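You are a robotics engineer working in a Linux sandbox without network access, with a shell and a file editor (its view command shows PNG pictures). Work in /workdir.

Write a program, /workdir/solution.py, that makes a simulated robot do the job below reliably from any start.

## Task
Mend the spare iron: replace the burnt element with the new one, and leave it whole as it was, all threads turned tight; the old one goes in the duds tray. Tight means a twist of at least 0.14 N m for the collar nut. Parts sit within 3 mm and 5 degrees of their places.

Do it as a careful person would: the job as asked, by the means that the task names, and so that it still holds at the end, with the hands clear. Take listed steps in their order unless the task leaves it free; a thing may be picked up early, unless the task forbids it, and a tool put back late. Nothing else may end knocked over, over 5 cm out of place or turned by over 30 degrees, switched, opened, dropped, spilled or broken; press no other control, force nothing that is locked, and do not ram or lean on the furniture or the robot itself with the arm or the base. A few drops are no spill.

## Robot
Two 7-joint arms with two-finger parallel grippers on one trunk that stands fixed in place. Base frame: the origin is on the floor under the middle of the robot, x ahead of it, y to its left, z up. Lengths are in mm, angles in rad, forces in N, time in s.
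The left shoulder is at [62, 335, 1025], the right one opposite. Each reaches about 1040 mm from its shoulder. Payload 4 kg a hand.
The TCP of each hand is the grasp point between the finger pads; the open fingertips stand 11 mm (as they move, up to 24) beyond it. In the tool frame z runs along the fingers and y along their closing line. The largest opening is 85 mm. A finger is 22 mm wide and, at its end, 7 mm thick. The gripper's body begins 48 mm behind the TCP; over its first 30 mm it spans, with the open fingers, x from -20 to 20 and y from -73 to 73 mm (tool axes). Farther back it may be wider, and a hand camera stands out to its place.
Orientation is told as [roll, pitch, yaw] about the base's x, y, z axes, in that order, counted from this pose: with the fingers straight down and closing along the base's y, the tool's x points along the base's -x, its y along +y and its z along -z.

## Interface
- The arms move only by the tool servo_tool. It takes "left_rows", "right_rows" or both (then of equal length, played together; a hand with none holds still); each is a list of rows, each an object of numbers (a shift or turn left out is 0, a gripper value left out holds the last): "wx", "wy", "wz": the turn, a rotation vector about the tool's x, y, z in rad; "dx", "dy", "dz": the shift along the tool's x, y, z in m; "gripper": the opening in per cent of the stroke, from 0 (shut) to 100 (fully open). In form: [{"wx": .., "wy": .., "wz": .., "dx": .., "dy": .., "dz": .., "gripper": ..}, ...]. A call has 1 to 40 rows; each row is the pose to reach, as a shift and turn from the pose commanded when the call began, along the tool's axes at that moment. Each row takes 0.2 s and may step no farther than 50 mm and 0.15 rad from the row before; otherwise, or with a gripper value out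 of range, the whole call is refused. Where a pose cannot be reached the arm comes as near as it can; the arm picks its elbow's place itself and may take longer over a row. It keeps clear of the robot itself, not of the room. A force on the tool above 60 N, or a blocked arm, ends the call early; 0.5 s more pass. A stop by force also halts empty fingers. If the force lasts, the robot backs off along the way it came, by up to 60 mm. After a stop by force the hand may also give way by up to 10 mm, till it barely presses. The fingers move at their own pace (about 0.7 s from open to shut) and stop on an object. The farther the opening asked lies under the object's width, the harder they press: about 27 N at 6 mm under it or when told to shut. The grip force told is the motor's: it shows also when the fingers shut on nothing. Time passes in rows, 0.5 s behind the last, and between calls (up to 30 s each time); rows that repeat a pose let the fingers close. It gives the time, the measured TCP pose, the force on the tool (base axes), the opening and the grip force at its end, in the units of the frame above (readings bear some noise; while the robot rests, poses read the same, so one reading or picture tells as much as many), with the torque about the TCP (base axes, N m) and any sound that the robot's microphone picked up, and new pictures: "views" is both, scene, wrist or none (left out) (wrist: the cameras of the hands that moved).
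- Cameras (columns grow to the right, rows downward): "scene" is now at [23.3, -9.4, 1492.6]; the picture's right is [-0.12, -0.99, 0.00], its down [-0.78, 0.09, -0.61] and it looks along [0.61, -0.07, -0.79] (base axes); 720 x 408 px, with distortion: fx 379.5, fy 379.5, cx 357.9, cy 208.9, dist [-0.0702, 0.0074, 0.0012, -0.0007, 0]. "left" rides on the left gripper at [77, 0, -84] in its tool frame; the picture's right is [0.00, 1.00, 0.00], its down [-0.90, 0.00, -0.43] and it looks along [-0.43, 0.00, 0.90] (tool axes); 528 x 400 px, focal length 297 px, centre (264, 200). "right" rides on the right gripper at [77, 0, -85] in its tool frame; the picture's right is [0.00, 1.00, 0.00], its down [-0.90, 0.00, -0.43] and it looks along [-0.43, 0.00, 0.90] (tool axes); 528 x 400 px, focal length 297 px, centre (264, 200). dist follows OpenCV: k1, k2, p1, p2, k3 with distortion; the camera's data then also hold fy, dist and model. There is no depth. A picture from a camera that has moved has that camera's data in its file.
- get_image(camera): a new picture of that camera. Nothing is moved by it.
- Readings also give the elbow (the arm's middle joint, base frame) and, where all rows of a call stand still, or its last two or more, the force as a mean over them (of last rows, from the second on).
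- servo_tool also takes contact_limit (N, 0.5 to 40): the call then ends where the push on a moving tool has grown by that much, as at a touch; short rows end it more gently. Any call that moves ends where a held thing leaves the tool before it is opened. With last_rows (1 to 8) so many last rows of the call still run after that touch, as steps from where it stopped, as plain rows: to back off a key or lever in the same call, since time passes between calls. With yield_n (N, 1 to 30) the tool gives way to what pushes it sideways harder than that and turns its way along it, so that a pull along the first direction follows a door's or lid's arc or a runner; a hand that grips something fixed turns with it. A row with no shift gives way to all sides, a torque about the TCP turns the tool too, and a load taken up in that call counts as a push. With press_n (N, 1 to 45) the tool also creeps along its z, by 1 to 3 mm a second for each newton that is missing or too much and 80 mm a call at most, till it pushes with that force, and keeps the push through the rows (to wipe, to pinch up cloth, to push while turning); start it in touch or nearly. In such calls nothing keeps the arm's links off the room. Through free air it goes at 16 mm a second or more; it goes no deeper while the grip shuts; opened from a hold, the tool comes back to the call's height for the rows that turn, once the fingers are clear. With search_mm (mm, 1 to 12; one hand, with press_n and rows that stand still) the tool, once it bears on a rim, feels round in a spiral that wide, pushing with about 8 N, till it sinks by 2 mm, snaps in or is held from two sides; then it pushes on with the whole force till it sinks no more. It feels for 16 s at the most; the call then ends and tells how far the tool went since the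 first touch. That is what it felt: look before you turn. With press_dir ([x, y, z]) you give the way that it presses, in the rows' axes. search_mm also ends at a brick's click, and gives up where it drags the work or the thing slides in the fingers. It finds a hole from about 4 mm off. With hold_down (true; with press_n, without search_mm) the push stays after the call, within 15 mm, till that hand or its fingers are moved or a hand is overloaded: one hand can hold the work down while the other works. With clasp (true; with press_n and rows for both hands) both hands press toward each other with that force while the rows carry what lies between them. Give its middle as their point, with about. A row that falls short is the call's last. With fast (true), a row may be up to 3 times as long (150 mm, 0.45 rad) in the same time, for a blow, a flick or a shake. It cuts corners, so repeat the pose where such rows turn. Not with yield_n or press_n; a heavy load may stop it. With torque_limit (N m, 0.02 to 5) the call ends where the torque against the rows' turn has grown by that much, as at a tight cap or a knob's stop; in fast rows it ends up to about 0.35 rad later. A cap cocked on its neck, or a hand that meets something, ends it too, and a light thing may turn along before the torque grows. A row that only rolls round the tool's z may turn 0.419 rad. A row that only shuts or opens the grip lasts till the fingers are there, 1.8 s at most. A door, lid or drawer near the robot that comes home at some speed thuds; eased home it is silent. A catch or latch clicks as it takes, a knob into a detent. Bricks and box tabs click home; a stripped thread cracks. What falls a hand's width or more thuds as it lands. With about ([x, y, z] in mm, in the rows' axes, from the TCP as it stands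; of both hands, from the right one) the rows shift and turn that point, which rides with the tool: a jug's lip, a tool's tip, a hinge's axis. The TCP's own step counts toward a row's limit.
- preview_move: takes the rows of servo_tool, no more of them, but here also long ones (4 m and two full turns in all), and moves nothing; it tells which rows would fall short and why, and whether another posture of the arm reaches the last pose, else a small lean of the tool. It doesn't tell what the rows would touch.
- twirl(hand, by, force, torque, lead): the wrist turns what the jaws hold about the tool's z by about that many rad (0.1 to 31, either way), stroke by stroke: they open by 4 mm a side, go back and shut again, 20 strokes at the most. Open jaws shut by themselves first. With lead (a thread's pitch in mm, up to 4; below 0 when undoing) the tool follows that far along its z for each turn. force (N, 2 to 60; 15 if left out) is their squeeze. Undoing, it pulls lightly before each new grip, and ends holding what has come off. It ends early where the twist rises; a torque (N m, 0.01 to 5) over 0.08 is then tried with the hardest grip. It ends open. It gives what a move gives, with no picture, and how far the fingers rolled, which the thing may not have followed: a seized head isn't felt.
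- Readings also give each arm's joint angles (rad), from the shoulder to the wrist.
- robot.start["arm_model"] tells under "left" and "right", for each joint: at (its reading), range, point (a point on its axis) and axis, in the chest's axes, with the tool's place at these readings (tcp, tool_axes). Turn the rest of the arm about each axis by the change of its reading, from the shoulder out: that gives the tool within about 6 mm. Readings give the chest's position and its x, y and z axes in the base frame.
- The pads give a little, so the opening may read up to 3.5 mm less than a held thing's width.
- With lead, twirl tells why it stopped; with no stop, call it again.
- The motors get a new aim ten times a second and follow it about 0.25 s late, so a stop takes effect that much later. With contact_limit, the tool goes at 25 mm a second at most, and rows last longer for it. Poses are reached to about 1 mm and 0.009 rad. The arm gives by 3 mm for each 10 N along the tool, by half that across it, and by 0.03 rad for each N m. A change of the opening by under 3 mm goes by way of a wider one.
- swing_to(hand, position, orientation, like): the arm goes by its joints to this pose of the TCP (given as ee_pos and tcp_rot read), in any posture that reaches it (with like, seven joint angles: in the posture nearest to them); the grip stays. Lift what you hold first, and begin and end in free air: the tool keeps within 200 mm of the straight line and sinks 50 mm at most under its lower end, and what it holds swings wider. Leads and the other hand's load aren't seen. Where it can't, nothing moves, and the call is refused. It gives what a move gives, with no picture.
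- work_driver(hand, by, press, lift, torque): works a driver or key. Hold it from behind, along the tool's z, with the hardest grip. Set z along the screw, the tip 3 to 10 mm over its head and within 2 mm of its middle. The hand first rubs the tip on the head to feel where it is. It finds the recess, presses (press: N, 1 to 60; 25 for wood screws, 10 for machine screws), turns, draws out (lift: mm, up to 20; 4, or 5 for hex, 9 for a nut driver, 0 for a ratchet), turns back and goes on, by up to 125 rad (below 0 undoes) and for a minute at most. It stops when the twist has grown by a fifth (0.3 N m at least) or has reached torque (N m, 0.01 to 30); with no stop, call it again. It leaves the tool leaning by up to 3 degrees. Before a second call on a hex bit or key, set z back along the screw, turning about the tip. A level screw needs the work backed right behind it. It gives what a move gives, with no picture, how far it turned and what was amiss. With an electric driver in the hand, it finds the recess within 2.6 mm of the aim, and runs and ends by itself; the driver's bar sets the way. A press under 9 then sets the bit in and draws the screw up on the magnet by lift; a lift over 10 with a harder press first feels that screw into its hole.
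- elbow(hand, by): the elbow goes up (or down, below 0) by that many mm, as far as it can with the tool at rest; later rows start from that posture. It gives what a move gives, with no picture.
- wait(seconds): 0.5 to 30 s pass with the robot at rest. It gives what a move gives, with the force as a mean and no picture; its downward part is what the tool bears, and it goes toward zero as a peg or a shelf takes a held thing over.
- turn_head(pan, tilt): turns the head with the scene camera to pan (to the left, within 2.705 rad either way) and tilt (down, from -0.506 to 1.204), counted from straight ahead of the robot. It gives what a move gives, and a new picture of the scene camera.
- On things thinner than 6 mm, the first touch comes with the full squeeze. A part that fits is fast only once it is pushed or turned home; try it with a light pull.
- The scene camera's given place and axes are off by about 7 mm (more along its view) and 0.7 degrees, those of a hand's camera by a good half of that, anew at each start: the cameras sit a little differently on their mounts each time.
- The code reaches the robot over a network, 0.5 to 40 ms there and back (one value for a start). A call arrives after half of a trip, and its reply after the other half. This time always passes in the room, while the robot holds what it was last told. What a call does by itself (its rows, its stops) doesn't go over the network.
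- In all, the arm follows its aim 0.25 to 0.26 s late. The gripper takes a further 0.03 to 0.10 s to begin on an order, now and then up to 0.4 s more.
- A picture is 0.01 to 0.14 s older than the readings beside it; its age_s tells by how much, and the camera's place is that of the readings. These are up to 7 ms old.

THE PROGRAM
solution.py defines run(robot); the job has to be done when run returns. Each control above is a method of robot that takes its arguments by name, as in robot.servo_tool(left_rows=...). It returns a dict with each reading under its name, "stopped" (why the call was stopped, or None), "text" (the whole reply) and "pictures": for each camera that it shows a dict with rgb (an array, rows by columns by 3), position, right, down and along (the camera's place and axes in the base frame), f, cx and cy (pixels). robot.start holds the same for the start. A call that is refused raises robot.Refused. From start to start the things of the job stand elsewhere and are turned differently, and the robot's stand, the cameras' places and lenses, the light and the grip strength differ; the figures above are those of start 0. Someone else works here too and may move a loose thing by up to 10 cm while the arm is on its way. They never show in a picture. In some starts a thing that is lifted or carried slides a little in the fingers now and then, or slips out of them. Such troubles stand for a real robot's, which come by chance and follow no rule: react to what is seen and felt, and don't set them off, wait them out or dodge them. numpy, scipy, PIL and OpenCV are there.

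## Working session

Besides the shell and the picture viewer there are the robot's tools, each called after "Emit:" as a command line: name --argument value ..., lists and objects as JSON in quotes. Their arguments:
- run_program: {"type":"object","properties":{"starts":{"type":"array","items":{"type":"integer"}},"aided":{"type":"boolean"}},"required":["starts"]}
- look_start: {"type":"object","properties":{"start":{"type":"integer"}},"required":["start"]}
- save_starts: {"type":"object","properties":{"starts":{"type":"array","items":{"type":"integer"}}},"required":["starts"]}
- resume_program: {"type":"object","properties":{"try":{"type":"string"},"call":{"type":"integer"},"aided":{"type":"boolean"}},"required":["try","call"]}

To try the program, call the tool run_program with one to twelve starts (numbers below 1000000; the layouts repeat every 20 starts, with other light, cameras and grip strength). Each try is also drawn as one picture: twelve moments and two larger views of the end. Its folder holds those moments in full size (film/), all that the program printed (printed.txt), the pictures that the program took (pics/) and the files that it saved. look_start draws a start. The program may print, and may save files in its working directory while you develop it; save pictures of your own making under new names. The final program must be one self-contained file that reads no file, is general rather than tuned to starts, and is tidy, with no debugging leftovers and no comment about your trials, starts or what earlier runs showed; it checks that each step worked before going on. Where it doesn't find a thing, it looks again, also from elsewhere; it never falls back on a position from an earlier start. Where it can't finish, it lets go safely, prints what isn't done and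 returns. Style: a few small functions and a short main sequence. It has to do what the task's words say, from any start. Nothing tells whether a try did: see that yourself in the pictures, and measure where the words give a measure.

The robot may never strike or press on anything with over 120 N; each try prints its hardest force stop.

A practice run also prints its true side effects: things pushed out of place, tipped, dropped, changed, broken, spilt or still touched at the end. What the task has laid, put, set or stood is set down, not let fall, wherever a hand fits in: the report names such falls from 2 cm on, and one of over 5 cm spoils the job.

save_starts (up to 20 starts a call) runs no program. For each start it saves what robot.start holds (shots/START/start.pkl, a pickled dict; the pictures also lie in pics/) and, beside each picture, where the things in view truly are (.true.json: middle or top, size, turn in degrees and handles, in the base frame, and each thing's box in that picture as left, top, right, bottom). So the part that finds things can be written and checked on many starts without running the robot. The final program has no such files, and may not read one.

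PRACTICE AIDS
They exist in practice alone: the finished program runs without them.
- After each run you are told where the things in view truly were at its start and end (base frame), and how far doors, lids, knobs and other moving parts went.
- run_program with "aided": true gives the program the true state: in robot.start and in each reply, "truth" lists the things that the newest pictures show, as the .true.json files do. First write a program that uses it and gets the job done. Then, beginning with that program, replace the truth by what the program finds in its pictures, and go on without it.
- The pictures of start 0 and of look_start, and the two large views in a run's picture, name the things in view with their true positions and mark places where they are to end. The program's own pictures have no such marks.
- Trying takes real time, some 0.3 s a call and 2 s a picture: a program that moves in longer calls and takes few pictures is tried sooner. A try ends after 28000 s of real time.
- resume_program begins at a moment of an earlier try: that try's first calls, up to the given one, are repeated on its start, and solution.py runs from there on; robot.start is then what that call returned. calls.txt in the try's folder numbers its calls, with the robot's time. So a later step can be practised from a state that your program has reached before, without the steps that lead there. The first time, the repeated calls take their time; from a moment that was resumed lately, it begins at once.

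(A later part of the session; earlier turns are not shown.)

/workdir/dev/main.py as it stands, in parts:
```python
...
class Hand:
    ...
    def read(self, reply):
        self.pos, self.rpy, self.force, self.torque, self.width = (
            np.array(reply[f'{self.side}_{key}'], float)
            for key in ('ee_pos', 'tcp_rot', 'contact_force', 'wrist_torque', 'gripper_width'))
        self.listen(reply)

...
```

```bash
cd /workdir && wc -l dev/main.py dev/dbg.py && cat dev/main.py
```

```text
  721 dev/main.py
   85 dev/dbg.py
  806 total
"""Mend the spare iron: swap its burnt element for the new one and put it together again.

Lengths are in mm, angles in rad, forces in N. A hand's pose is [x, y, z, yaw, pitch], a thing's
place on the bench is [x, y, yaw], and the heights given here are counted from the bench top.
"""
import re
from collections import namedtuple

import cv2
import numpy as np
from scipy.ndimage import gaussian_filter1d
from scipy.optimize import least_squares
from scipy.spatial.transform import Rotation

Thing = namedtuple('Thing', 'name colour size top')
STAND = Thing("iron's stand", 'green', (110, 110), 15)
BLOCK = Thing('parts block', 'wood', (200, 50), 16)
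TRAY = Thing('duds tray', 'yellow', (130, 90), 25)

# A seat: the height at which the seated part is gripped, how far above that the part lands
# if it is off centre, and how far it must rise to come clear.
Seat = namedtuple('Seat', 'grip rim depth')
Part = namedtuple('Part', 'name width on_iron on_block along_block')
BARREL = Part('barrel', 17.5, Seat(180, 57, 97), Seat(62, 12.5, 24), 0)
BIT = Part('bit', 11.5, Seat(182, 44, 44), Seat(52, 18, 18), -40)
ELEMENT = Part('element', 6.4, Seat(175, 10, 10), Seat(57, 10, 10), -80)
FREE_STRETCH = 45                # along the block

NUT, NUT_TOP, BARREL_TOP, TIP = 133, 142, 196, 221
NUT_WIDTH, THREAD_PITCH, THREAD_TURNS = 32, 1.5, 3
TIGHT = 0.19                     # N m, with a margin over the 0.14 asked for
NUT_TILT, SWING = 0.52, 1.4      # the hand leans so that its palm clears the bit
HOVER, CARRY = 130, 300
USUAL_BENCH = 780.0              # only to aim the first looks; the true height is measured
PALM, FINGERTIPS = 48, 24        # behind and beyond the TCP
HAND_CAMERA, CAMERA_LEAN = (77, 0, -84), 0.444


class Trouble(Exception):
    """A step did not work."""


# ---------------------------------------------------------------- geometry

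def wrap(angle):
    return (angle + np.pi) % (2 * np.pi) - np.pi


def in_line(yaw, near):
    """Of the two directions along a line, the one closer to `near`."""
    return near + wrap(2 * (yaw - near)) / 2


def turned(points, yaw):
    return np.asarray(points, float) @ Rotation.from_euler('z', yaw).as_matrix().T


def placed(points, place):
    """Points of a thing's own frame, in the base frame."""
    return turned(points, place[2]) + [*place[:2], 0]


def grid(xs, ys, z):
    return np.stack(np.meshgrid(xs, ys, [z], indexing='ij'), -1)[:, :, 0]


def attitude(yaw, pitch=0.0, roll=0.0):
    return Rotation.from_euler('xyz', [roll, pitch, yaw]).as_matrix() @ np.diag([-1.0, 1.0, -1.0])


def pose(point, yaw, pitch=0.0, tool=(0, 0, 0)):
    """The hand's pose that brings the point `tool` of its own frame to `point`."""
    return np.r_[point - attitude(yaw, pitch) @ tool, yaw, pitch]


def raised(target, by):
    return target + [0, 0, by, 0, 0]


# ---------------------------------------------------------------- seeing

class View:
    """A picture with its camera; `mount` corrects the camera's place (mm) and axes (rad / 100)."""

    def __init__(self, picture, mount=np.zeros(6)):
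        self.rgb = picture['rgb'].astype(np.float32) + 4
        glare = self.rgb[..., 0] > 254      # there red is clipped: guess it from green
        self.rgb[glare, 0] = np.maximum(self.rgb[glare, 0], 1.27 * self.rgb[glare, 1])
        axes = np.array([picture[key] for key in ('right', 'down', 'along')], float).T
        self.origin = picture['position'] + axes @ mount[:3]
        self.axes = axes @ Rotation.from_rotvec(mount[3:] / 100).as_matrix()
        self.lens = np.array([[picture['f'], 0, picture['cx'] - 0.5],
                              [0, picture.get('fy', picture['f']), picture['cy'] - 0.5], [0, 0, 1]])
        self.dist = np.array(picture.get('dist', np.zeros(5)), float)
        self.hidden = np.zeros(self.rgb.shape[:2], bool)

    def sample(self, image, points):
        """The image's values where a table of points appears; NaN where they are out of sight."""
        local = (points - self.origin) @ self.axes
        flat = np.clip(local[..., :2] / np.maximum(local[..., 2:], 1.0), -1.6, 1.6)
        x, y, r2 = flat[..., :1], flat[..., 1:], (flat ** 2).sum(-1, keepdims=True)
        k1, k2, p1, p2, k3 = self.dist
        flat = flat * (1 + r2 * (k1 + r2 * (k2 + r2 * k3)) + 2 * (p1 * y + p2 * x)) + r2 * [p2, p1]
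        pixels = (flat * np.diag(self.lens)[:2] + self.lens[:2, 2]).astype(np.float32)
        return cv2.remap(np.where(self.hidden, np.nan, image), pixels, None, cv2.INTER_LINEAR, borderValue=np.nan)

    def on_plane(self, pixels, z):
        flat = cv2.undistortPoints(pixels.reshape(-1, 1, 2), self.lens, self.dist)[:, 0]
        rays = np.c_[flat, np.ones(len(flat))] @ self.axes.T
        return self.origin + rays * (z - self.origin[2]) / rays[:, 2:]

    def brightness(self):
        return np.log(self.rgb.mean(2))

    def warmth(self, cast=0.0):
        return (self.rgb[..., 0] - np.exp(cast) * self.rgb[..., 2]) / np.percentile(self.rgb, 80)

    def shade(self, colour):
        """How well each pixel has this colour (0 to 1), whatever the light and the colour cast."""
        ratios = -np.diff(np.log(self.rgb), axis=2)
        red, yellow = (ratios - np.median(ratios, (0, 1))).transpose(2, 0, 1)
        cast = np.median(ratios.sum(2))
        ramps = {'green': [(-red, 0.04, 0.14), (yellow, -0.25, -0.12)],
                 'blue': [(-yellow, 0.1, 0.25)],
                 'yellow': [(yellow, 0.3, 0.5)],
                 'wood': [(self.warmth(cast), 0.13, 0.45), (-yellow, -0.5, -0.38)]}[colour]
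        return np.prod([np.clip((value - low) / (high - low), 0, 1) for value, low, high in ramps], 0)


def find_thing(view, thing, bench, around, reach):
    """The rough place of a thing within reach of a point, by its colour and size, or None."""
    span, cell = np.arange(-reach - 100, reach + 100, 3.0), np.arange(-132, 133, 3.0)
    points = grid(span + around[0], span + around[1], bench + thing.top)
    from_above = view.sample(view.shade(thing.colour), points)
    layers = np.dstack([np.nan_to_num(from_above), np.isfinite(from_above)])

    def mean_in(area):
        total, share = cv2.filter2D(layers, -1, area / area.sum()).transpose(2, 0, 1)
        return total / np.maximum(share, 0.6)

    bonus = np.where(np.linalg.norm(points[..., :2] - around[:2], axis=-1) < reach, 0.0, -1.0)
    if thing is STAND:      # the iron's blue handle tells it from other green things
        bonus += 0.3 * np.nan_to_num(view.sample(view.shade('blue'), points + [0, 0, 85]))
    best, place = 0.45, None
    for yaw in np.arange(-np.pi / 2, np.pi / 2, 0.05):
        beyond = (np.abs(turned(grid(cell, cell, 0), -yaw)[..., :2]) - np.divide(thing.size, 2)).max(-1)
        score = mean_in(beyond < 0) - mean_in((beyond >= 0) & (beyond < 18)) + bonus
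        if score.max() > best:
            best, place = score.max(), np.r_[points.reshape(-1, 3)[score.argmax(), :2], yaw]
    return place


def ring(radius, z, darker=1):
    """Edge points of a circle, each with the direction to its darker side (1: outward, -1: inward)."""
    angles = np.linspace(0, 2 * np.pi, 48, endpoint=False)
    outward = np.c_[np.cos(angles), np.sin(angles), 0 * angles]
    return np.c_[radius * outward + [0, 0, z], darker * outward]


def rectangle(size, z):
    """Edge points of a rectangle, each with its outward direction."""
    edges = []
    for side in range(4):
        out, half = size[side % 2] / 2, size[1 - side % 2] / 2
        edges += [turned([[out, offset, z], [1, 0, 0]], side * np.pi / 2).ravel()
                  for offset in np.arange(3 - half, half - 2.9, 2.0)]
    return np.array(edges)


def seek_rings(views, rings, around, reach):
    """Of all places within reach, the one at which most of the rings' points lie on edges."""
    span = np.arange(-reach, reach + 1.0)
    centres = grid(span + around[0], span + around[1], 0).reshape(-1, 1, 3)
    points, across = centres + rings[:, :3], 1.3 * rings[:, 3:]
    falls = np.hstack([view.sample(view.brightness(), points - across)
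                       - view.sample(view.brightness(), points + across) for view in views])
    return centres[np.nansum(np.tanh(falls / 0.25), 1).argmax(), 0]


def fit_outline(views, image, outline, place, slack=1.0):
    """Draw an outline onto the edges next to it; gives its place and which of its points lie on one."""
    for reach in slack * np.array([4.0, 2.5, 1.5]):
        arms, normals = turned(outline[:, :3], place[2]), turned(outline[:, 3:], place[2])
        steps = np.arange(-reach - 2, reach + 2.01, 0.1)
        probes = placed(outline[:, :3], place)[:, None] + steps[:, None] * normals[:, None]
        profiles = np.vstack([view.sample(image(view), probes) for view in views])
        falls = -12.5 * gaussian_filter1d(profiles, 5, axis=1, order=1)[:, 20:-20]
        offsets, sharp = steps[20:-20][falls.argmax(1)], falls.max(1) > 0.06
        slopes = np.tile(np.c_[normals[:, :2], np.cross(arms, normals)[:, 2] / 100], (len(views), 1))
        shift = least_squares(lambda s: np.r_[(slopes @ s - offsets)[sharp], 0.1 * s], np.zeros(3),
                              loss='cauchy', f_scale=reach / 6).x
        place = place + shift * [1, 1, 0.01]
    return place, sharp & (np.abs(slopes @ shift - offsets) < slack)


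def match_pictures(pictures):
    """For each two pictures, the pixels at which both show the same speck."""
    sift = cv2.SIFT_create(contrastThreshold=0.012)
    found = [sift.detectAndCompute(cv2.cvtColor(p['rgb'], cv2.COLOR_RGB2GRAY), None) for p in pictures]
    matches = []
    for i, j in zip(*np.triu_indices(len(pictures), 1)):
        pairs = cv2.BFMatcher().knnMatch(found[i][1], found[j][1], k=2)
        pixels = [(found[i][0][m.queryIdx].pt, found[j][0][m.trainIdx].pt)
                  for m, second in pairs if m.distance < 0.8 * second.distance]
        if len(pixels) > 10:
            matches.append((i, j, *(np.array(pixels) - 0.25).transpose(1, 0, 2)))
    if not matches:
        raise Trouble('the hand camera shows too little of the bench')
    return matches


def calibrate(pictures, matches, bench, trust):
    """The camera mount and bench height at which the bench's specks agree in all the pictures."""
    def gaps(guess):
        views = [View(picture, guess[:6]) for picture in pictures]
        return np.vstack([views[i].on_plane(a, guess[6]) - views[j].on_plane(b, guess[6])
                          for i, j, a, b in matches])[:, :2]
< truncated lines 251-440 >
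....warmth, outline, self.places[thing], slack)
            if on_edge[ends].sum() < 12 or on_edge[~ends].sum() < 50:
                self.look_round(thing)
                continue
            self.places[thing] = place
            hand.travel(hover(place), self.bench + HOVER)
            again, on_edge = fit_outline([hand.view()], View.warmth, outline[~ends], place, slack)
            if on_edge.sum() > 40 and np.linalg.norm(again[:2] - place[:2]) < 2.5 * slack:
                return hover(place)
        raise Trouble(f'the {thing.name} cannot be placed exactly')

    def survey(self):
        for thing in (STAND, BLOCK, TRAY):
            self.look_round(thing)
        self.right.park(self.bench)
        if not any(self.measure_iron(skew) for skew in (0.0, 0.2, -0.2)):
            raise Trouble("the iron's axis cannot be made out")
        view = self.look_from_above(self.left, BLOCK)
        top = self.bench + BLOCK.top
        place, _ = fit_outline([view], View.warmth, rectangle(BLOCK.size, top), self.places[BLOCK])
        spots = grid([ELEMENT.along_block, -ELEMENT.along_block], [-1, 0, 1], top)
        element, empty_hole = view.sample(view.brightness(), placed(spots, place)).mean(1)
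        if element < empty_hole:
            self.places[BLOCK][2] += np.pi

    def measure_iron(self, skew):
        """Calibrate the left camera on the bench, find the iron's axis with it, and feel its height."""
        hand = self.left
        self.look_from_above(hand, STAND)
        yaw, pictures = hand.easy_yaw(self.places[STAND]) + skew, []
        for target in (self.on_iron(270, yaw - 1.3), self.on_iron(370, yaw - 1.3, CAMERA_LEAN, HAND_CAMERA),
                       self.on_iron(330, yaw, CAMERA_LEAN, HAND_CAMERA),
                       self.on_iron(370, yaw + 1.3, CAMERA_LEAN, HAND_CAMERA), self.on_iron(270, yaw)):
            hand.travel(target, self.bench + TIP + 25)
            pictures.append(hand.picture())
        matches = match_pictures(pictures)
        for trust in (0, 2000):
            hand.mount, self.bench = calibrate(pictures, matches, self.bench, trust)
            views = [View(picture, hand.mount) for picture in pictures[1:4]]
            rings = np.vstack([ring(8.5, self.bench + BARREL_TOP), ring(4.4, self.bench + BARREL_TOP, -1),
                               ring(15.2, self.bench + NUT_TOP, -1)])
            place, on_edge = fit_outline(views, View.brightness, rings, seek_rings(views, rings, self.places[STAND], 30))
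            if on_edge.mean() < 0.5:
                return False
            self.places[STAND] = place
            if not trust:
                self.bench = self.touch_tip() - TIP
        return True

    def over_iron(self, height):
        """Bring the left hand over the iron; gives its pose at that height on the iron's axis."""
        target = self.on_iron(height, self.left.yaw_along(self.places[BLOCK]))
        self.left.travel(raised(target, CARRY - height), self.bench + CARRY)
        return target

    def over_block(self, part):
        """Bring the left hand over the part's seat on the block; gives its pose on the part seated there."""
        def hover(place):
            return pose(placed([part.along_block, 0, self.bench + HOVER], place), self.left.yaw_along(place))
        return raised(self.approach(self.left, BLOCK, hover, 1.0), part.on_block.grip - HOVER)

    def touch_tip(self):
        """Press lightly on the bit's tip with the palm; gives the tip's height."""
        hand, target = self.left, self.over_iron(TIP - PALM)
        hand.move(raised(target, 50), opening=50)
        if hand.lower(raised(target, 6), 22, step=5) and hand.lower(raised(target, -8), 14, step=0.7):
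            raise Trouble('the bit is not where it should be')
        hand.play([hand.goal] * 8, press_n=4)
        tip = hand.pos[2] + PALM
        hand.lift(15, step=3)
        return tip

    def grasp(self, hand, part, target):
        """From above, grip a part at the target pose."""
        hand.grip(part.width + 18)
        if hand.lower(raised(target, 9), 60, force=4, step=5) and hand.lower(target, 3, force=4):
            if abs(hand.grip(0) - part.width) < 2.5:
                hand.holding = part
                return True
            hand.release()
        return False

    def take(self, hand, part, seat, target):
        """Grip a seated part and draw it out."""
        if not self.grasp(hand, part, target):
            return False
        if hand.lift(15, step=3, contact_limit=20):
            return hand.lift(seat.depth, step=6)
        hand.release()
        return False

    def insert(self, seat, target, press):
        """From above, lower the held part onto its seat, feeling round where it catches, and let go."""
        hand, snaps = self.left, seat is ELEMENT.on_iron
        if snaps:
            hand.last_sound = None
        if hand.lower(raised(target, seat.depth + 8), 50, step=4):
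            hand.lower(raised(target, seat.depth + 2), 2)
        for _ in range(4):
            hand.lower(hand.at_height(target[2] - 8), 12)
            sunk = hand.pos[2] < target[2] + 0.7 * seat.rim
            if sunk:
                hand.lift(-7, step=1, contact_limit=press)
            if hand.last_sound == 'snap' if snaps else sunk:
                hand.release()
                hand.lift(60, step=15)
                return True
            hand.play([hand.goal] * 3, press_n=press, search_mm=4)
        hand.lift(seat.depth + 15, step=6)
        return False

    def put_on_block(self, part):
        """Land on the seat's rim first: that shows that it is there, and how far the part has slid."""
        hand, seat = self.left, part.on_block

        def attempt():
            target = self.over_block(part)
            beside = pose(target[:3], target[3], tool=(0, 4, 0))
            hand.move(np.r_[beside[:2], hand.goal[2:]])
            if hand.lower(raised(beside, seat.rim - 6), 25):
                return False
            slid = hand.pos[2] - target[2] - seat.rim
            hand.lift(seat.depth - seat.rim + 8, step=4)
            return self.insert(seat, raised(target, slid), 6)

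        insist(f'the {part.name} does not go on the block', attempt)

    def set_aside(self, part):
        insist(f'the {part.name} does not come off',
               lambda: self.take(self.left, part, part.on_iron, self.over_iron(part.on_iron.grip)))
        self.put_on_block(part)

    def fit(self, part):
        """Bring a part from the block to the iron; if it will not go on, put it back and grip it anew."""
        for _ in range(3):
            insist(f'the {part.name} cannot be picked up',
                   lambda: self.take(self.left, part, part.on_block, self.over_block(part)))
            if self.insert(part.on_iron, self.over_iron(part.on_iron.grip), 10):
                return
            self.put_on_block(part)
        raise Trouble(f'the {part.name} does not go on the iron')

    def seat_barrel(self):
        """Feel the barrel's top with the fingertips; if it has caught on the element, work it down."""
        hand = self.left
        for _ in range(5):
            target = self.over_iron(BARREL_TOP + FINGERTIPS)
            hand.move(raised(target, 30), opening=13)
            if hand.lower(raised(target, -6), 18, step=2):
                raise Trouble('the barrel is not on the iron')
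            rise = hand.pos[2] - target[2]
            hand.lift(10)
            if rise < 5:
                return
            if self.grasp(hand, BARREL, raised(target, BARREL.on_iron.grip + rise - BARREL_TOP - FINGERTIPS)):
                hand.play([hand.goal] * 3, press_n=10, search_mm=3)
                hand.release()
        raise Trouble('the barrel does not go home')

    def press_home(self):
        """Where the element was heard to pop loose, a push on the bit snaps it back into its socket."""
        for _ in range(4):
            if self.left.last_sound != 'snap':
                self.touch_tip()
        return self.left.last_sound == 'snap'

    def discard_element(self):
        """Grip the burnt element aslant from the side, so that it can be laid nearly flat in the tray."""
        hand = self.right
        self.left.park(self.bench)
        target = self.on_iron(172, hand.easy_yaw(self.places[STAND]) + 1.1, np.pi / 4, (0, 0, 12))

        def pull():
            hand.travel(raised(target, 60), self.bench + CARRY)
            return self.take(hand, ELEMENT, ELEMENT.on_iron, target)

        def hover(place):
            yaw = hand.yaw_along(place)
            return pose(placed([-14, 0, self.bench + 160], [*place[:2], yaw]), yaw, -0.4, (0, 0, 12))

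        def lay():
            hand.lower(raised(self.approach(hand, TRAY, hover, 3.0), -145), 70, step=4)
            return hand.pos[2] < self.bench + 48

        insist('the burnt element does not come out', pull)
        insist('the burnt element does not go into the tray', lay)
        hand.release()
        hand.move(hand.at_height(self.bench + HOVER), np.r_[hand.at_height(self.bench + HOVER + 40)[:4], 0], step=15)
        view = self.look_from_above(hand, TRAY)
        spots = placed(grid(np.arange(-48, 49), np.arange(-28, 29), self.bench + 8), self.places[TRAY])
        floor = view.sample(view.brightness(), spots)
        if (floor < np.nanmedian(floor) - 0.45).sum() < 120:
            raise Trouble('the burnt element is not seen in the tray')
        hand.park(self.bench)

    def at_nut(self, turns_undone, yaw):
        height = NUT + THREAD_PITCH * turns_undone
        return self.on_iron(height, yaw, NUT_TILT, (0, 0, 14))

    def reach_nut(self, turns_undone, yaw):
        target = self.at_nut(turns_undone, yaw)
        self.left.travel(raised(target, 22), self.bench + CARRY, opening=50)
        if not self.left.move(target, step=5, contact_limit=5):
            raise Trouble('something is in the way of the collar nut')

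    def grip_nut(self, squeeze=6):
        if abs(self.left.grip(NUT_WIDTH - squeeze) - NUT_WIDTH + 1) > 3.5:
            raise Trouble('the collar nut is not between the fingers')

    def swing(self, turns_undone, yaw, **options):
        """Turn the leaning hand round the iron's axis."""
        start = self.left.goal[3]
        yaws = np.linspace(start, yaw, int(np.ceil(abs(yaw - start) / 0.14)) + 2)[1:]
        return self.left.play([self.at_nut(turns_undone, y) for y in yaws], **options)

    def leave_nut(self):
        self.left.grip(50)
        self.left.move(self.left.at_height(self.bench + TIP + 40))

    def undo_nut(self):
        hand, middle = self.left, self.left.easy_yaw(self.places[STAND])
        self.reach_nut(0, middle - SWING)
        for turns in np.arange(SWING / np.pi, 2 * THREAD_TURNS, SWING / np.pi):
            undone = min(turns, THREAD_TURNS)
            self.grip_nut()
            self.swing(undone, middle + SWING)
            if turns > THREAD_TURNS:
                on_nut = hand.goal
                free = hand.move(raised(on_nut, 5), step=1, contact_limit=6)
                hand.move(on_nut, step=2)
                if free:
                    return self.leave_nut()
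            hand.grip(NUT_WIDTH + 12)
            self.swing(undone, middle - SWING)
        raise Trouble('the collar nut does not come free')

    def cinch(self, turns_undone):
        """Turn on in small steps; True once the twist about the iron's axis has read tight three times."""
        hand, twists = self.left, []
        for yaw in hand.goal[3] - 0.04 * np.arange(1, 11):
            hand.play([self.at_nut(turns_undone, yaw)] * 3)
            lever = np.r_[hand.pos[:2] - self.places[STAND][:2], 0] / 1000
            twists.append((hand.torque + np.cross(lever, hand.force))[2])
            if np.sum(np.array(twists[1:]) > TIGHT) >= 3:
                return True
        return False

    def run_nut_down(self):
        """Screw the nut on; True if it came tight, and only at the end of its thread."""
        hand, middle = self.left, self.left.easy_yaw(self.places[STAND])
        self.reach_nut(THREAD_TURNS, middle + SWING)
        turns, squeeze, tight = 0.0, 6, False
        while not tight and turns < 2 * THREAD_TURNS:
            undone = max(THREAD_TURNS - turns - 0.8, -0.3)
            self.swing(undone + 0.5, middle + SWING)
            self.grip_nut(squeeze)
            if not self.swing(undone, middle - SWING, torque_limit=0.08 if turns > THREAD_TURNS - 1 else 0.2):
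                tight, squeeze = self.cinch(undone), min(squeeze + 2, 12)
            turns += max(middle + SWING - hand.goal[3], 0.4) / (2 * np.pi)
            hand.grip(NUT_WIDTH + 12)
        self.leave_nut()
        return tight and turns > THREAD_TURNS - 0.3

    def tighten_nut(self):
        """Screw the nut tight over the snapped-in element; if either is amiss, undo it and begin again."""
        for again in range(3):
            if again:
                self.undo_nut()
                self.seat_barrel()
            self.press_home()
            if self.run_nut_down() and self.press_home():
                return
        raise Trouble('the collar nut does not come tight with the element home')

    def stand_clear(self):
        """Set down what is still held, and take both hands away."""
        for hand, thing, along in ((self.left, BLOCK, FREE_STRETCH), (self.right, TRAY, 0)):
            try:
                if hand.holding:
                    place = self.places[thing]
                    point = placed([along, 0, self.bench + HOVER], place)
                    hand.travel(pose(point, hand.yaw_along(place)), self.bench + CARRY)
                    hand.lower(hand.at_height(self.bench), 70, step=4)
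                hand.release()
                hand.park(self.bench)
            except (Trouble, self.robot.Refused) as why:
                print(f'The {hand.side} hand is not clear: {why}.')


def insist(complaint, attempt, times=3):
    if not any(attempt() for _ in range(times)):
        raise Trouble(complaint)


def run(robot):
    job = Job(robot)
    steps = [('find the iron, the parts block and the duds tray', job.survey),
             ('undo the collar nut', job.undo_nut),
             ('take off the barrel with its nut', lambda: job.set_aside(BARREL)),
             ('take off the bit', lambda: job.set_aside(BIT)),
             ('put the burnt element in the duds tray', job.discard_element),
             ('fit the new element', lambda: job.fit(ELEMENT)),
             ('put the bit back', lambda: job.fit(BIT)),
             ('press the bit home', job.press_home),
             ('put the barrel back', lambda: job.fit(BARREL)),
             ('seat the barrel', job.seat_barrel),
             ('tighten the collar nut', job.tighten_nut)]
    try:
        while steps:
            steps[0][1]()
            steps.pop(0)
        print('The iron is mended.')
    except (Trouble, robot.Refused) as why:
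        print(f'Stopped: {why}. Not done: {"; ".join(name for name, _ in steps)}.')
    job.stand_clear()
```

```bash
cd /workdir && cat dev/dbg.py && cat dev/sum.sh && cat dev/x4.py
```

```text
# ======== DEBUG (development only)
import pickle as _pk, traceback as _tb
_N = [0]
_Q = {'left': [], 'right': []}
_LOG = []
def _log(*a):
    _LOG.append(f'[{_N[0]}] ' + ' '.join(str(np.round(x, 2)) if isinstance(x, (np.ndarray, float)) else str(x) for x in a))
_HANDS, _PREV, _REL = [], {}, {}
_hi = Hand.__init__
def _h(s, *a): _hi(s, *a); _HANDS.append(s)
Hand.__init__ = _h
def _watch(r):
    if 'left_ee_pos' not in r: return
    for t in r.get('truth') or []:
        n = t['name']
        if n in ('collar nut', 'solid-core lead') or 'centre' not in t: continue
        c = np.array(t['centre'], float); key = np.r_[c, t.get('tilt', 0)]
        H = [h for h in _HANDS if h.holding and n.endswith(h.holding.name) and (n == 'burnt element') == (h.side == 'right')]
        if H:
            h = H[0]; pos = np.array(r[h.side + '_ee_pos']); R = attitude(*r[h.side + '_tcp_rot'][::-1])
            rel = np.r_[R.T @ (c - pos), t['tilt'] * (h.side == 'left')]
            if n in _REL and np.abs(rel - _REL[n]).max() > 2.4:
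                _log('!! IN HAND', n, _REL[n], '->', rel, 'w', r[h.side + '_gripper_width'], 'at', pos); _REL[n] = rel
            if n not in _REL: _log('   held', n, rel)
            _REL.setdefault(n, rel); _PREV[n] = key
        else:
            _REL.pop(n, None)
            if n in _PREV and np.abs(key - _PREV[n]).max() > 5.5:
                _log('!! MOVED', n, _PREV[n], '->', key, 'left', np.array(r.get('left_ee_pos', 0)), 'right', np.array(r.get('right_ee_pos', 0))); _PREV[n] = key
            _PREV.setdefault(n, key)
def _wrapcall(robot, name):
    f = getattr(robot, name)
    def g(**kw):
        _N[0] += 1
        r = f(**kw)
        extra = [l.split('; the commanded')[0] for l in r['text'].split('\n') if not l.startswith(('left_', 'right_', 'clock', 'chest', 'head', 'left joints', 'right joints'))]
        extra = [e for e in extra if e.strip()]
        side = 'right' if 'right_rows' in kw else 'left'
        if name == 'servo_tool' and extra:
            _log('t=%s' % r['clock'], side[0], np.array(r[side + '_ee_pos']), 'w', r[side + '_gripper_width'], r[side + '_gripper_force'], ' | '.join(extra).replace('stopped in row 3 (left hand): it sank and bears again, or is held from two sides', 'sank').replace('the left tool went since the first touch', 'went').replace('the force on the tool changed by as much as was asked', 'touch').replace('stopped in row ', 'r').replace(' (left hand):', '')[:240])
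        _watch(r)
        if name == 'swing_to': _log('!! SWING', r['text'][:100])
        for sd in _Q:
            if sd + '_joint angles' in r: _Q[sd].append(r[sd + '_joint angles'])
        if r.get('pictures'):
            for cam, P in r['pictures'].items():
                _pk.dump(dict(P=P, truth=r.get('truth')), open('p%03d_%s.pkl' % (_N[0], cam), 'wb'))
        return r
    return g
class _Robot:
    def __init__(s, robot):
        s.start, s.Refused = robot.start, robot.Refused
        for n in ('servo_tool', 'get_image', 'turn_head', 'swing_to'): setattr(s, n, _wrapcall(robot, n))
def _trace(cls, name, after=lambda s, r: ()):
    f = getattr(cls, name)
    def g(s, *a, **kw):
        r = f(s, *a, **kw)
        _log(name, *[x.name for x in a if hasattr(x, 'name')], '->', r if not isinstance(r, View) else '', *after(s, r))
        return r
    setattr(cls, name, g)
_trace(Job, 'look_round', lambda s, r: list(s.places.values())); _trace(Job, 'approach'); _trace(Job, 'touch_tip'); _trace(Job, 'cinch'); _trace(Job, 'run_nut_down'); _trace(Job, 'undo_nut')
_trace(Job, 'measure_iron', lambda s, r: (s.places[STAND], s.bench, s.left.mount))
_trace(Job, 'survey', lambda s, r: (s.places[BLOCK], s.places[TRAY]))
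_trace(Job, 'take', lambda s, r: (s.left.width, s.right.width)); _trace(Job, 'insert', lambda s, r: (s.left.last_sound,)); _trace(Job, 'discard_element'); _trace(Job, 'seat_barrel'); _trace(Job, 'put_on_block')
_fo = fit_outline
def fit_outline(views, image, outline, place, *a):
    p, e = _fo(views, image, outline, place, *a)
    ends = np.tile(np.abs(outline[:, 3]) > 0.5, len(views))
    _log('   fit', p, 'moved', p - place, 'ends', e[ends].sum(), 'sides', e[~ends].sum(), 'of', len(e))
    return p, e
_play = Hand.play
def _p(s, path, opening=None, **o):
    r = _play(s, path, opening, **o)
    if len(path) == 3 and path[0] is path[1] and not o: _log('   twist', s.torque, s.force)
    return r
Hand.play = _p
_run = run
def run(robot):
    np.set_printoptions(suppress=True, linewidth=200)
    try: _run(_Robot(robot))
    except Exception as e: _LOG.append(_tb.format_exc()); print('CRASH', repr(e))
    for sd, q in _Q.items(): _log('JOINTS', sd, np.min(q or [0], 0), np.max(q or [0], 0))
    open('log.txt', 'w').write('\n'.join(_LOG) + '\n')
#!/bin/bash
# usage: dev/sum.sh 019  -> unusual lines of every try of that batch
for d in runs/$1_start*; do echo "== $d: $(head -c 200 $d/printed.txt | tr '\n' ' ')"
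grep -E '!!|False|went|reach|thud|Error|crack|blocked|left the tool|leaves' $d/log.txt | grep -v 'MOVED burnt element.* 7[89][0-9]\. .*left' | sed 's/ left \[.*right \[.*//; s/  */ /g' | cut -c1-170 | head -${2:-8}
done

def _run(robot):
    job = Job(robot); hand = job.left
    job.bench = 779.8; job.places = {STAND: np.array([349.82, -5.21, 0]), BLOCK: np.array([354, 116, 0.21])}
    hand.resume(hand.easy_yaw(job.places[STAND]), 0.0)
    target = job.on_iron(TIP - PALM, hand.goal[3]); hand.last_sound = 'pop'
    def jog():
        for d in (3, -3, 4, -4):
            if hand.last_sound == 'pop': return
            hand.lower(raised(target, 3), 20, step=5); hand.lower(raised(target, -8), 14, step=0.7)
            hand.play([hand.goal] * 4, press_n=7)
            hand.move(hand.goal + [d * 0.7, 0, -1.5, 0, 0], step=1); hand.lift(15, step=3)
    for force, slow in ((2, 0), (3, 0), (4, 0), (3, 1), (4, 1), (6, 1)):
        out = ''
        for k in range(6):
            jog(); a = hand.last_sound
            hand.move(raised(target, 28)); hand.lower(raised(target, 6), 22, step=5); hand.lower(raised(target, -8), 14, step=0.7)
            b = hand.last_sound
            hand.play([hand.goal] * 8, press_n=force); c = hand.last_sound
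            if slow: hand.play([hand.goal] * 5, press_n=1)
            hand.lift(15, step=3)
            out += ' %s%s%s%s' % (a[0], b[0], c[0], hand.last_sound[0])
        print(force, slow, out)
```

```bash
cd /workdir && sed -n 200,405p dev/main.py
```

```text
    matches = []
    for i, j in zip(*np.triu_indices(len(pictures), 1)):
        pairs = cv2.BFMatcher().knnMatch(found[i][1], found[j][1], k=2)
        pixels = [(found[i][0][m.queryIdx].pt, found[j][0][m.trainIdx].pt)
                  for m, second in pairs if m.distance < 0.8 * second.distance]
        if len(pixels) > 10:
            matches.append((i, j, *(np.array(pixels) - 0.25).transpose(1, 0, 2)))
    if not matches:
        raise Trouble('the hand camera shows too little of the bench')
    return matches


def calibrate(pictures, matches, bench, trust):
    """The camera mount and bench height at which the bench's specks agree in all the pictures."""
    def gaps(guess):
        views = [View(picture, guess[:6]) for picture in pictures]
        return np.vstack([views[i].on_plane(a, guess[6]) - views[j].on_plane(b, guess[6])
                          for i, j, a, b in matches])[:, :2]

    guess = np.r_[np.zeros(6), bench]
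    for limit in (30, 6, 2.5, 1.5):
        near = np.linalg.norm(gaps(guess), axis=1) < limit
        guess = least_squares(
            lambda g: np.r_[gaps(g)[near].ravel(), g[:6] / 10, np.full(trust, g[6] - bench)],
            guess, loss='cauchy', f_scale=limit / 4).x
    return guess[:6], guess[6]


# ---------------------------------------------------------------- moving

class Hand:
    """One arm. Its moves return False where they were stopped or fell short."""

    def __init__(self, robot, side):
        self.robot, self.side, self.sign = robot, side, 1 if side == 'left' else -1
        self.shoulder = np.array([62, 335 * self.sign])
        self.aside = pose([300, 580 * self.sign, USUAL_BENCH + 320], 1.8 * self.sign)
        self.mount, self.holding, self.last_sound = np.zeros(6), None, None
        self.read(robot.start)
        self.resume(0.0, self.rpy[1])

    def read(self, reply):
        self.pos, self.rpy, self.force, self.torque, self.width = (
            np.array(reply[f'{self.side}_{key}'], float)
            for key in ('ee_pos', 'tcp_rot', 'contact_force', 'wrist_torque', 'gripper_width'))
        self.listen(reply)

    def listen(self, reply):
        for line in re.findall('heard.*', reply['text']):
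            self.last_sound = [self.last_sound, *re.findall('snap|pop', line)][-1]

    def resume(self, near_yaw, pitch):
        """Go on from where the hand has come to stand."""
        self.aim, self.aim_axes = self.pos, attitude(*self.rpy[::-1])
        self.goal = np.r_[self.pos, near_yaw + wrap(self.rpy[2] - near_yaw), pitch]

    def row(self, target, opening):
        shift = (target[:3] - self.aim) @ self.aim_axes / 1000
        turn = Rotation.from_matrix(self.aim_axes.T @ attitude(*target[3:])).as_rotvec()
        row = dict(zip(('dx', 'dy', 'dz', 'wx', 'wy', 'wz'), np.r_[shift, turn].tolist()))
        return row if opening is None else dict(row, gripper=float(opening / 0.85))

    def play(self, path, opening=None, **options):
        for start in range(0, len(path), 40):
            part = path[start:start + 40]
            rows = {f'{self.side}_rows': [self.row(target, opening) for target in part]}
            reply = self.robot.servo_tool(**rows, **options)
            self.read(reply)
            done = not (reply['stopped'] or 'out of reach' in reply['text'] or 'press_n' in options)
            if done:
                self.goal, self.aim, self.aim_axes = part[-1], part[-1][:3], attitude(*part[-1][3:])
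            else:
                nearest = min([self.goal, *part], key=lambda target: np.abs(
                    attitude(*target[3:]) - attitude(*self.rpy[::-1])).sum())
                self.resume(nearest[3], self.rpy[1] if np.ptp([self.goal[4], part[-1][4]]) else nearest[4])
            if self.holding and self.width < self.holding.width - 3.5:
                name, self.holding = self.holding.name, None
                raise Trouble(f'the {name} slipped out of the fingers')
            if not done:
                return False
        return True

    def move(self, *targets, step=30.0, **options):
        path = [self.goal]
        for target in targets:
            way = target - path[-1]
            count = max(1, np.linalg.norm(way[:3]) / step, np.linalg.norm(way[3:]) / 0.13)
            path += list(np.linspace(path[-1], target, int(np.ceil(count)) + 1)[1:])
        return self.play(path[1:], **options)

    def at_height(self, z):
        return np.r_[self.goal[:2], z, self.goal[3:]]

    def in_reach(self, target):
        """The target, lowered as far as it takes for the arm to hold the hand upright there."""
        far = np.hypot(*(target[:2] - self.shoulder))
        return np.r_[target[:2], min(target[2], 715 + np.sqrt(max(725 ** 2 - far ** 2, 0))), target[3:]]

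    def travel(self, target, height, **options):
        """Up to the height, across, and down to the target; where the wrist binds, by way of a fresh posture."""
        for again in range(3):
            if again == 2:
                self.unwind()
            up = self.in_reach(self.at_height(max(height, self.goal[2])))
            across = self.in_reach(raised(target, max(0, height - target[2])))
            if self.move(up, across, self.in_reach(target), **options):
                return
        raise Trouble(f'the {self.side} hand cannot get to {target[:3].round()}')

    def unwind(self):
        like = [*self.robot.start[f'{self.side}_joint angles'][:6], 0.0]
        self.read(self.robot.swing_to(hand=self.side, position=self.aside[:3].tolist(),
                                      orientation=[0, 0, self.aside[3]], like=like))
        self.resume(self.aside[3], 0.0)

    def lower(self, target, leg, force=2.5, step=3.0):
        """Go down in short legs, steering out the arm's play after each; False at a touch."""
        legs = int(max(1, np.ceil(abs(target[2] - self.goal[2]) / leg)))
        for z in np.linspace(self.goal[2], target[2], legs + 1)[1:]:
            if not self.move(raised(target, z - target[2]), step=step, contact_limit=force):
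                return False
            self.aim = self.aim + np.r_[0.7 * (self.pos - self.goal[:3])[:2], 0]
        return True

    def lift(self, by, **options):
        return self.move(raised(self.goal, by), **options)

    def grip(self, opening):
        self.play([self.goal], opening)
        return self.width

    def release(self):
        self.holding = None
        self.grip(min(self.width + 16, 85))

    def park(self, bench):
        self.travel(self.aside, bench + CARRY)

    def easy_yaw(self, place):
        """The yaw from which the wrist can turn far either way: toward the shoulder."""
        x, y = self.shoulder - place[:2]
        return self.sign * (np.arctan2(self.sign * y, x) % (2 * np.pi))

    def yaw_along(self, place):
        return in_line(place[2], self.easy_yaw(place))

    def picture(self):
        self.play([self.goal])
        reply = self.robot.get_image(camera=self.side)
        self.listen(reply)
        return reply['pictures'][self.side]

    def view(self):
        view = View(self.picture(), self.mount)
        view.hidden[235:] = True                            # the fingers
        view.hidden[178:, 225:303] |= bool(self.holding)    # and what they hold
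        return view


# ---------------------------------------------------------------- the job

class Job:
    def __init__(self, robot):
        self.robot, self.left, self.right = robot, Hand(robot, 'left'), Hand(robot, 'right')
        self.bench, self.places = USUAL_BENCH, {}

    def on_iron(self, height, yaw, *lean):
        return pose([*self.places[STAND][:2], self.bench + height], yaw, *lean)

    def spot(self, view, thing, around, reach):
        """Note where the view shows a thing, keeping its ends apart; False if it does not show it."""
        place = find_thing(view, thing, self.bench, np.array(around), reach)
        if place is not None:
            self.places[thing] = np.r_[place[:2], in_line(place[2], self.places.get(thing, place)[2])]
        return place is not None

    def look_round(self, thing):
        """Find a thing with the head camera; failing that, with the hands away and the head turned."""
        area = ((450, 0), 450) if thing is STAND else (self.places[STAND], 350)
        if self.spot(View(self.robot.get_image(camera='scene')['pictures']['scene']), thing, *area):
            return
        self.right.park(self.bench)
        self.left.park(self.bench)
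        for pan in (0.0, 0.5, -0.5):
            if self.spot(View(self.robot.turn_head(pan=pan, tilt=0.95)['pictures']['scene']), thing, *area):
                return
        raise Trouble(f'the {thing.name} is not to be seen')

    def look_from_above(self, hand, thing):
        """Bring the hand over a thing, wherever it lies now, and return the view from there."""
        for _ in range(5):
            before = self.places[thing]
            yaw = hand.easy_yaw(before) if thing is STAND else hand.yaw_along(before)
            hand.travel(pose([*before[:2], self.bench + CARRY], yaw), self.bench + CARRY)
            view = hand.view()
            if not self.spot(view, thing, before, 130):
                self.look_round(thing)
            elif np.linalg.norm((self.places[thing] - before)[:2]) < 15:
                return view
        raise Trouble(f'the {thing.name} cannot be made out')

    def approach(self, hand, thing, hover, slack):
        """Go to the pose hover(place) over a loose thing, and make sure that it has stayed there."""
        outline = rectangle(thing.size, self.bench + thing.top)
        ends = np.abs(outline[:, 3]) > 0.5
        for _ in range(4):
```

```bash
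cd /workdir && cat dev/main.py dev/dbg.py > solution.py && python -c "import ast;ast.parse(open('solution.py').read())" && ls runs | tail -5
```

```text
021_start46
022_start46
023_start46
024_start46
025_start58
```

Emit:
run_program --starts '[46]' --aided true

```text
start 46: the program ran to its end; ended at 496 s after 285 calls; force stops 0; side effects: none; picture: runs/026_start46/film.png
truly, at the start (base frame, mm): hollow copper bit middle [450.0, -105.0, 964.0], turned -90.0 degrees; steel barrel middle [450.0, -105.0, 945.0], turned -90.0 degrees; new element middle [375.0, 10.0, 819.0], turned -85.0 degrees; collar nut middle [450.0, -105.0, 913.0], turned -90.0 degrees; duds top [440.0, -259.0, 784.0], turned -70.0 degrees; iron parts block middle [455.0, 16.0, 797.0], turned -85.0 degrees; spare iron stand middle [450.0, -105.0, 847.0], turned -90.0 degrees
truly, at the end (base frame, mm): hollow copper bit middle [450.0, -105.0, 964.0], turned -94.0 degrees; steel barrel middle [451.0, -105.0, 945.0], turned -91.0 degrees; collar nut middle [450.0, -105.0, 913.0], turned -50.0 degrees; burnt element middle [444.0, -256.0, 790.0], turned 72.0 degrees; duds top [440.0, -259.0, 784.0], turned -70.0 degrees
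truly, parts that move: parts scale tare button slides from 0 (shut) to 2 (open) mm: -0 at the start, -0 to -0 on the way, -0 at the end
The iron is mended.
```

```bash
cd /workdir && cut -c1-200 runs/026_start46/log.txt | grep -v '   fit' | head -120
```

```text
[1] look_round iron's stand -> None [ 452.   -115.     -1.57]
[2] look_round parts block -> None [ 452.   -115.     -1.57] [458.     8.     0.08]
[3] look_round duds tray -> None [ 452.   -115.     -1.57] [458.     8.     0.08] [ 437.   -268.      0.28]
[27] t=41.4 l [ 449.8 -105.7  952.9] w 50.6 0.1 r12 touch
[29] touch_tip -> 1000.7
[29] measure_iron -> True [ 449.92 -105.19    0.  ] 779.7 [-6.1  -4.3   3.03 -0.63 -0.07 -0.4 ]
[32] survey -> None [456.    15.     0.08] [ 437.   -268.      0.28]
[64] undo_nut -> None
[73]    held steel barrel [-0.33 -0.1  12.2   0.  ]
[74] take barrel -> True 17.3 85.2
[80] approach parts block -> [454.72  15.74 909.7    3.22   0.  ]
[84] t=169.0 l [454.1  19.7 851.5] w 17.3 27.5 r7 touch
[92] t=177.4 l [454.9  16.3 839.4] w 17.3 28.0 r3 touch
[93] t=178.8 l [454.9  16.7 839.4] w 17.3 28.1 r5 touch
[95] insert -> True None
[95] put_on_block barrel -> None
[104]    held hollow copper bit [-0.04  0.5  -2.4   0.  ]
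[105] t=198.1 l [ 449.7 -104.1 1020.7] w 12.0 27.7 heard: pop
[105] take bit -> True 12.0 85.2
[111] approach parts block -> [414.69  12.21 909.7    3.22   0.  ]
[115] t=211.2 l [413.9  16.8 849. ] w 12.0 28.0 r8 touch
[123] t=218.9 l [414.4  11.6 831.3] w 12.0 27.3 r3 touch
[124] t=220.4 l [414.5  11.8 831.3] w 12.0 27.7 r5 touch
[126] insert -> True pop
[126] put_on_block bit -> None
[134] t=240.8 r [ 450.4 -114.   960.4] w 6.3 26.7 heard: snap
[135] t=242.3 r [ 450.7 -112.9  974.5] w 6.3 26.8 heard: pop
[136] take element -> True 27.8 6.3
[140]    held burnt element [-10.31  -0.41  23.29   0.  ]
[142] approach duds tray -> [ 453.92 -251.71  950.75   -2.78   -0.4 ]
[145] t=260.4 r [ 454.4 -252.3  816.6] w 6.3 26.3 r12 (right hand): touch
[146] !! MOVED burnt element [ 438. -259.  800.   67.] -> [ 444. -256.  790.   95.] left [ 300.8  582.2 1097.8] right [ 454.3 -252.5  816.6]
[151] discard_element -> None
[157] approach parts block -> [374.51   8.52 909.7    3.22   0.  ]
[165]    held new element [-0.24 -0.11 19.7   0.  ]
[166] take element -> True 6.3 22.1
[174] t=304.2 l [ 450.3 -105.4  960.8] w 6.3 26.3 r4 touch
[176] t=307.5 l [ 450.2 -104.8  956.5] w 6.3 26.8 went: [0.0, 0.7, -0.8] | heard: snap | sank
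[177] t=308.5 l [ 450.2 -104.8  956.5] w 6.3 26.9 r2 touch
[178] t=310.6 l [ 450.4 -105.   956.5] w 6.3 26.9 r7 touch
[180] insert -> True snap
[186] approach parts block -> [414.11  11.52 909.7    3.22   0.  ]
[194]    held hollow copper bit [ 0.49  0.04 -1.4   0.  ]
[195] take bit -> True 12.1 22.1
[202] t=341.5 l [ 450.3 -105.   996.6] w 12.1 28.4 heard: pop
[206] t=346.6 l [ 449.5 -105.4  961.9] w 12.1 27.8 heard: snap | r3 touch
[207] t=348.5 l [ 449.6 -105.3  961.8] w 12.1 28.0 r7 touch
[209] insert -> True snap
[215] approach parts block -> [454.4   14.04 909.7    3.23   0.  ]
[222]    held steel barrel [ 0.28 -0.1  14.8   0.  ]
[223] take barrel -> True 17.8 22.1
[237] t=384.9 l [ 450.5 -104.8  960.3] w 17.8 27.8 r3 touch
[238] t=387.0 l [ 450.5 -104.8  960.3] w 17.8 27.7 r7 touch
[240] insert -> True snap
[244] t=397.4 l [ 450.1 -105.2 1000.3] w 12.8 0.1 r9 touch
[245] seat_barrel -> None
[274] t=479.5 l [449.9 -97.9 924.4] w 30.8 14.6 r17 the torque grew by the amount asked
[275]    twist [-0.01  0.03  0.18] [ 0.2 -0.3  0.7]
[276]    twist [0.04 0.06 0.2 ] [ 0.  -0.7 -0.5]
[277]    twist [ 0.02 -0.06  0.37] [-0.6  0.4  0.4]
[278]    twist [0.01 0.   0.34] [ 0.4 -0.6 -1.6]
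[278] cinch -> True
[281] run_nut_down -> True
[285] JOINTS left [-0.71 -0.51 -0.69  0.66 -0.67  0.63 -1.34] [1.63 0.98 1.41 1.82 0.49 1.81 2.44]
[285] JOINTS right [ 1.13 -0.94  1.31  1.44 -0.12  0.71 -0.38] [ 2.88 -0.28  2.34  1.94  0.61  1.67  1.7 ]
```

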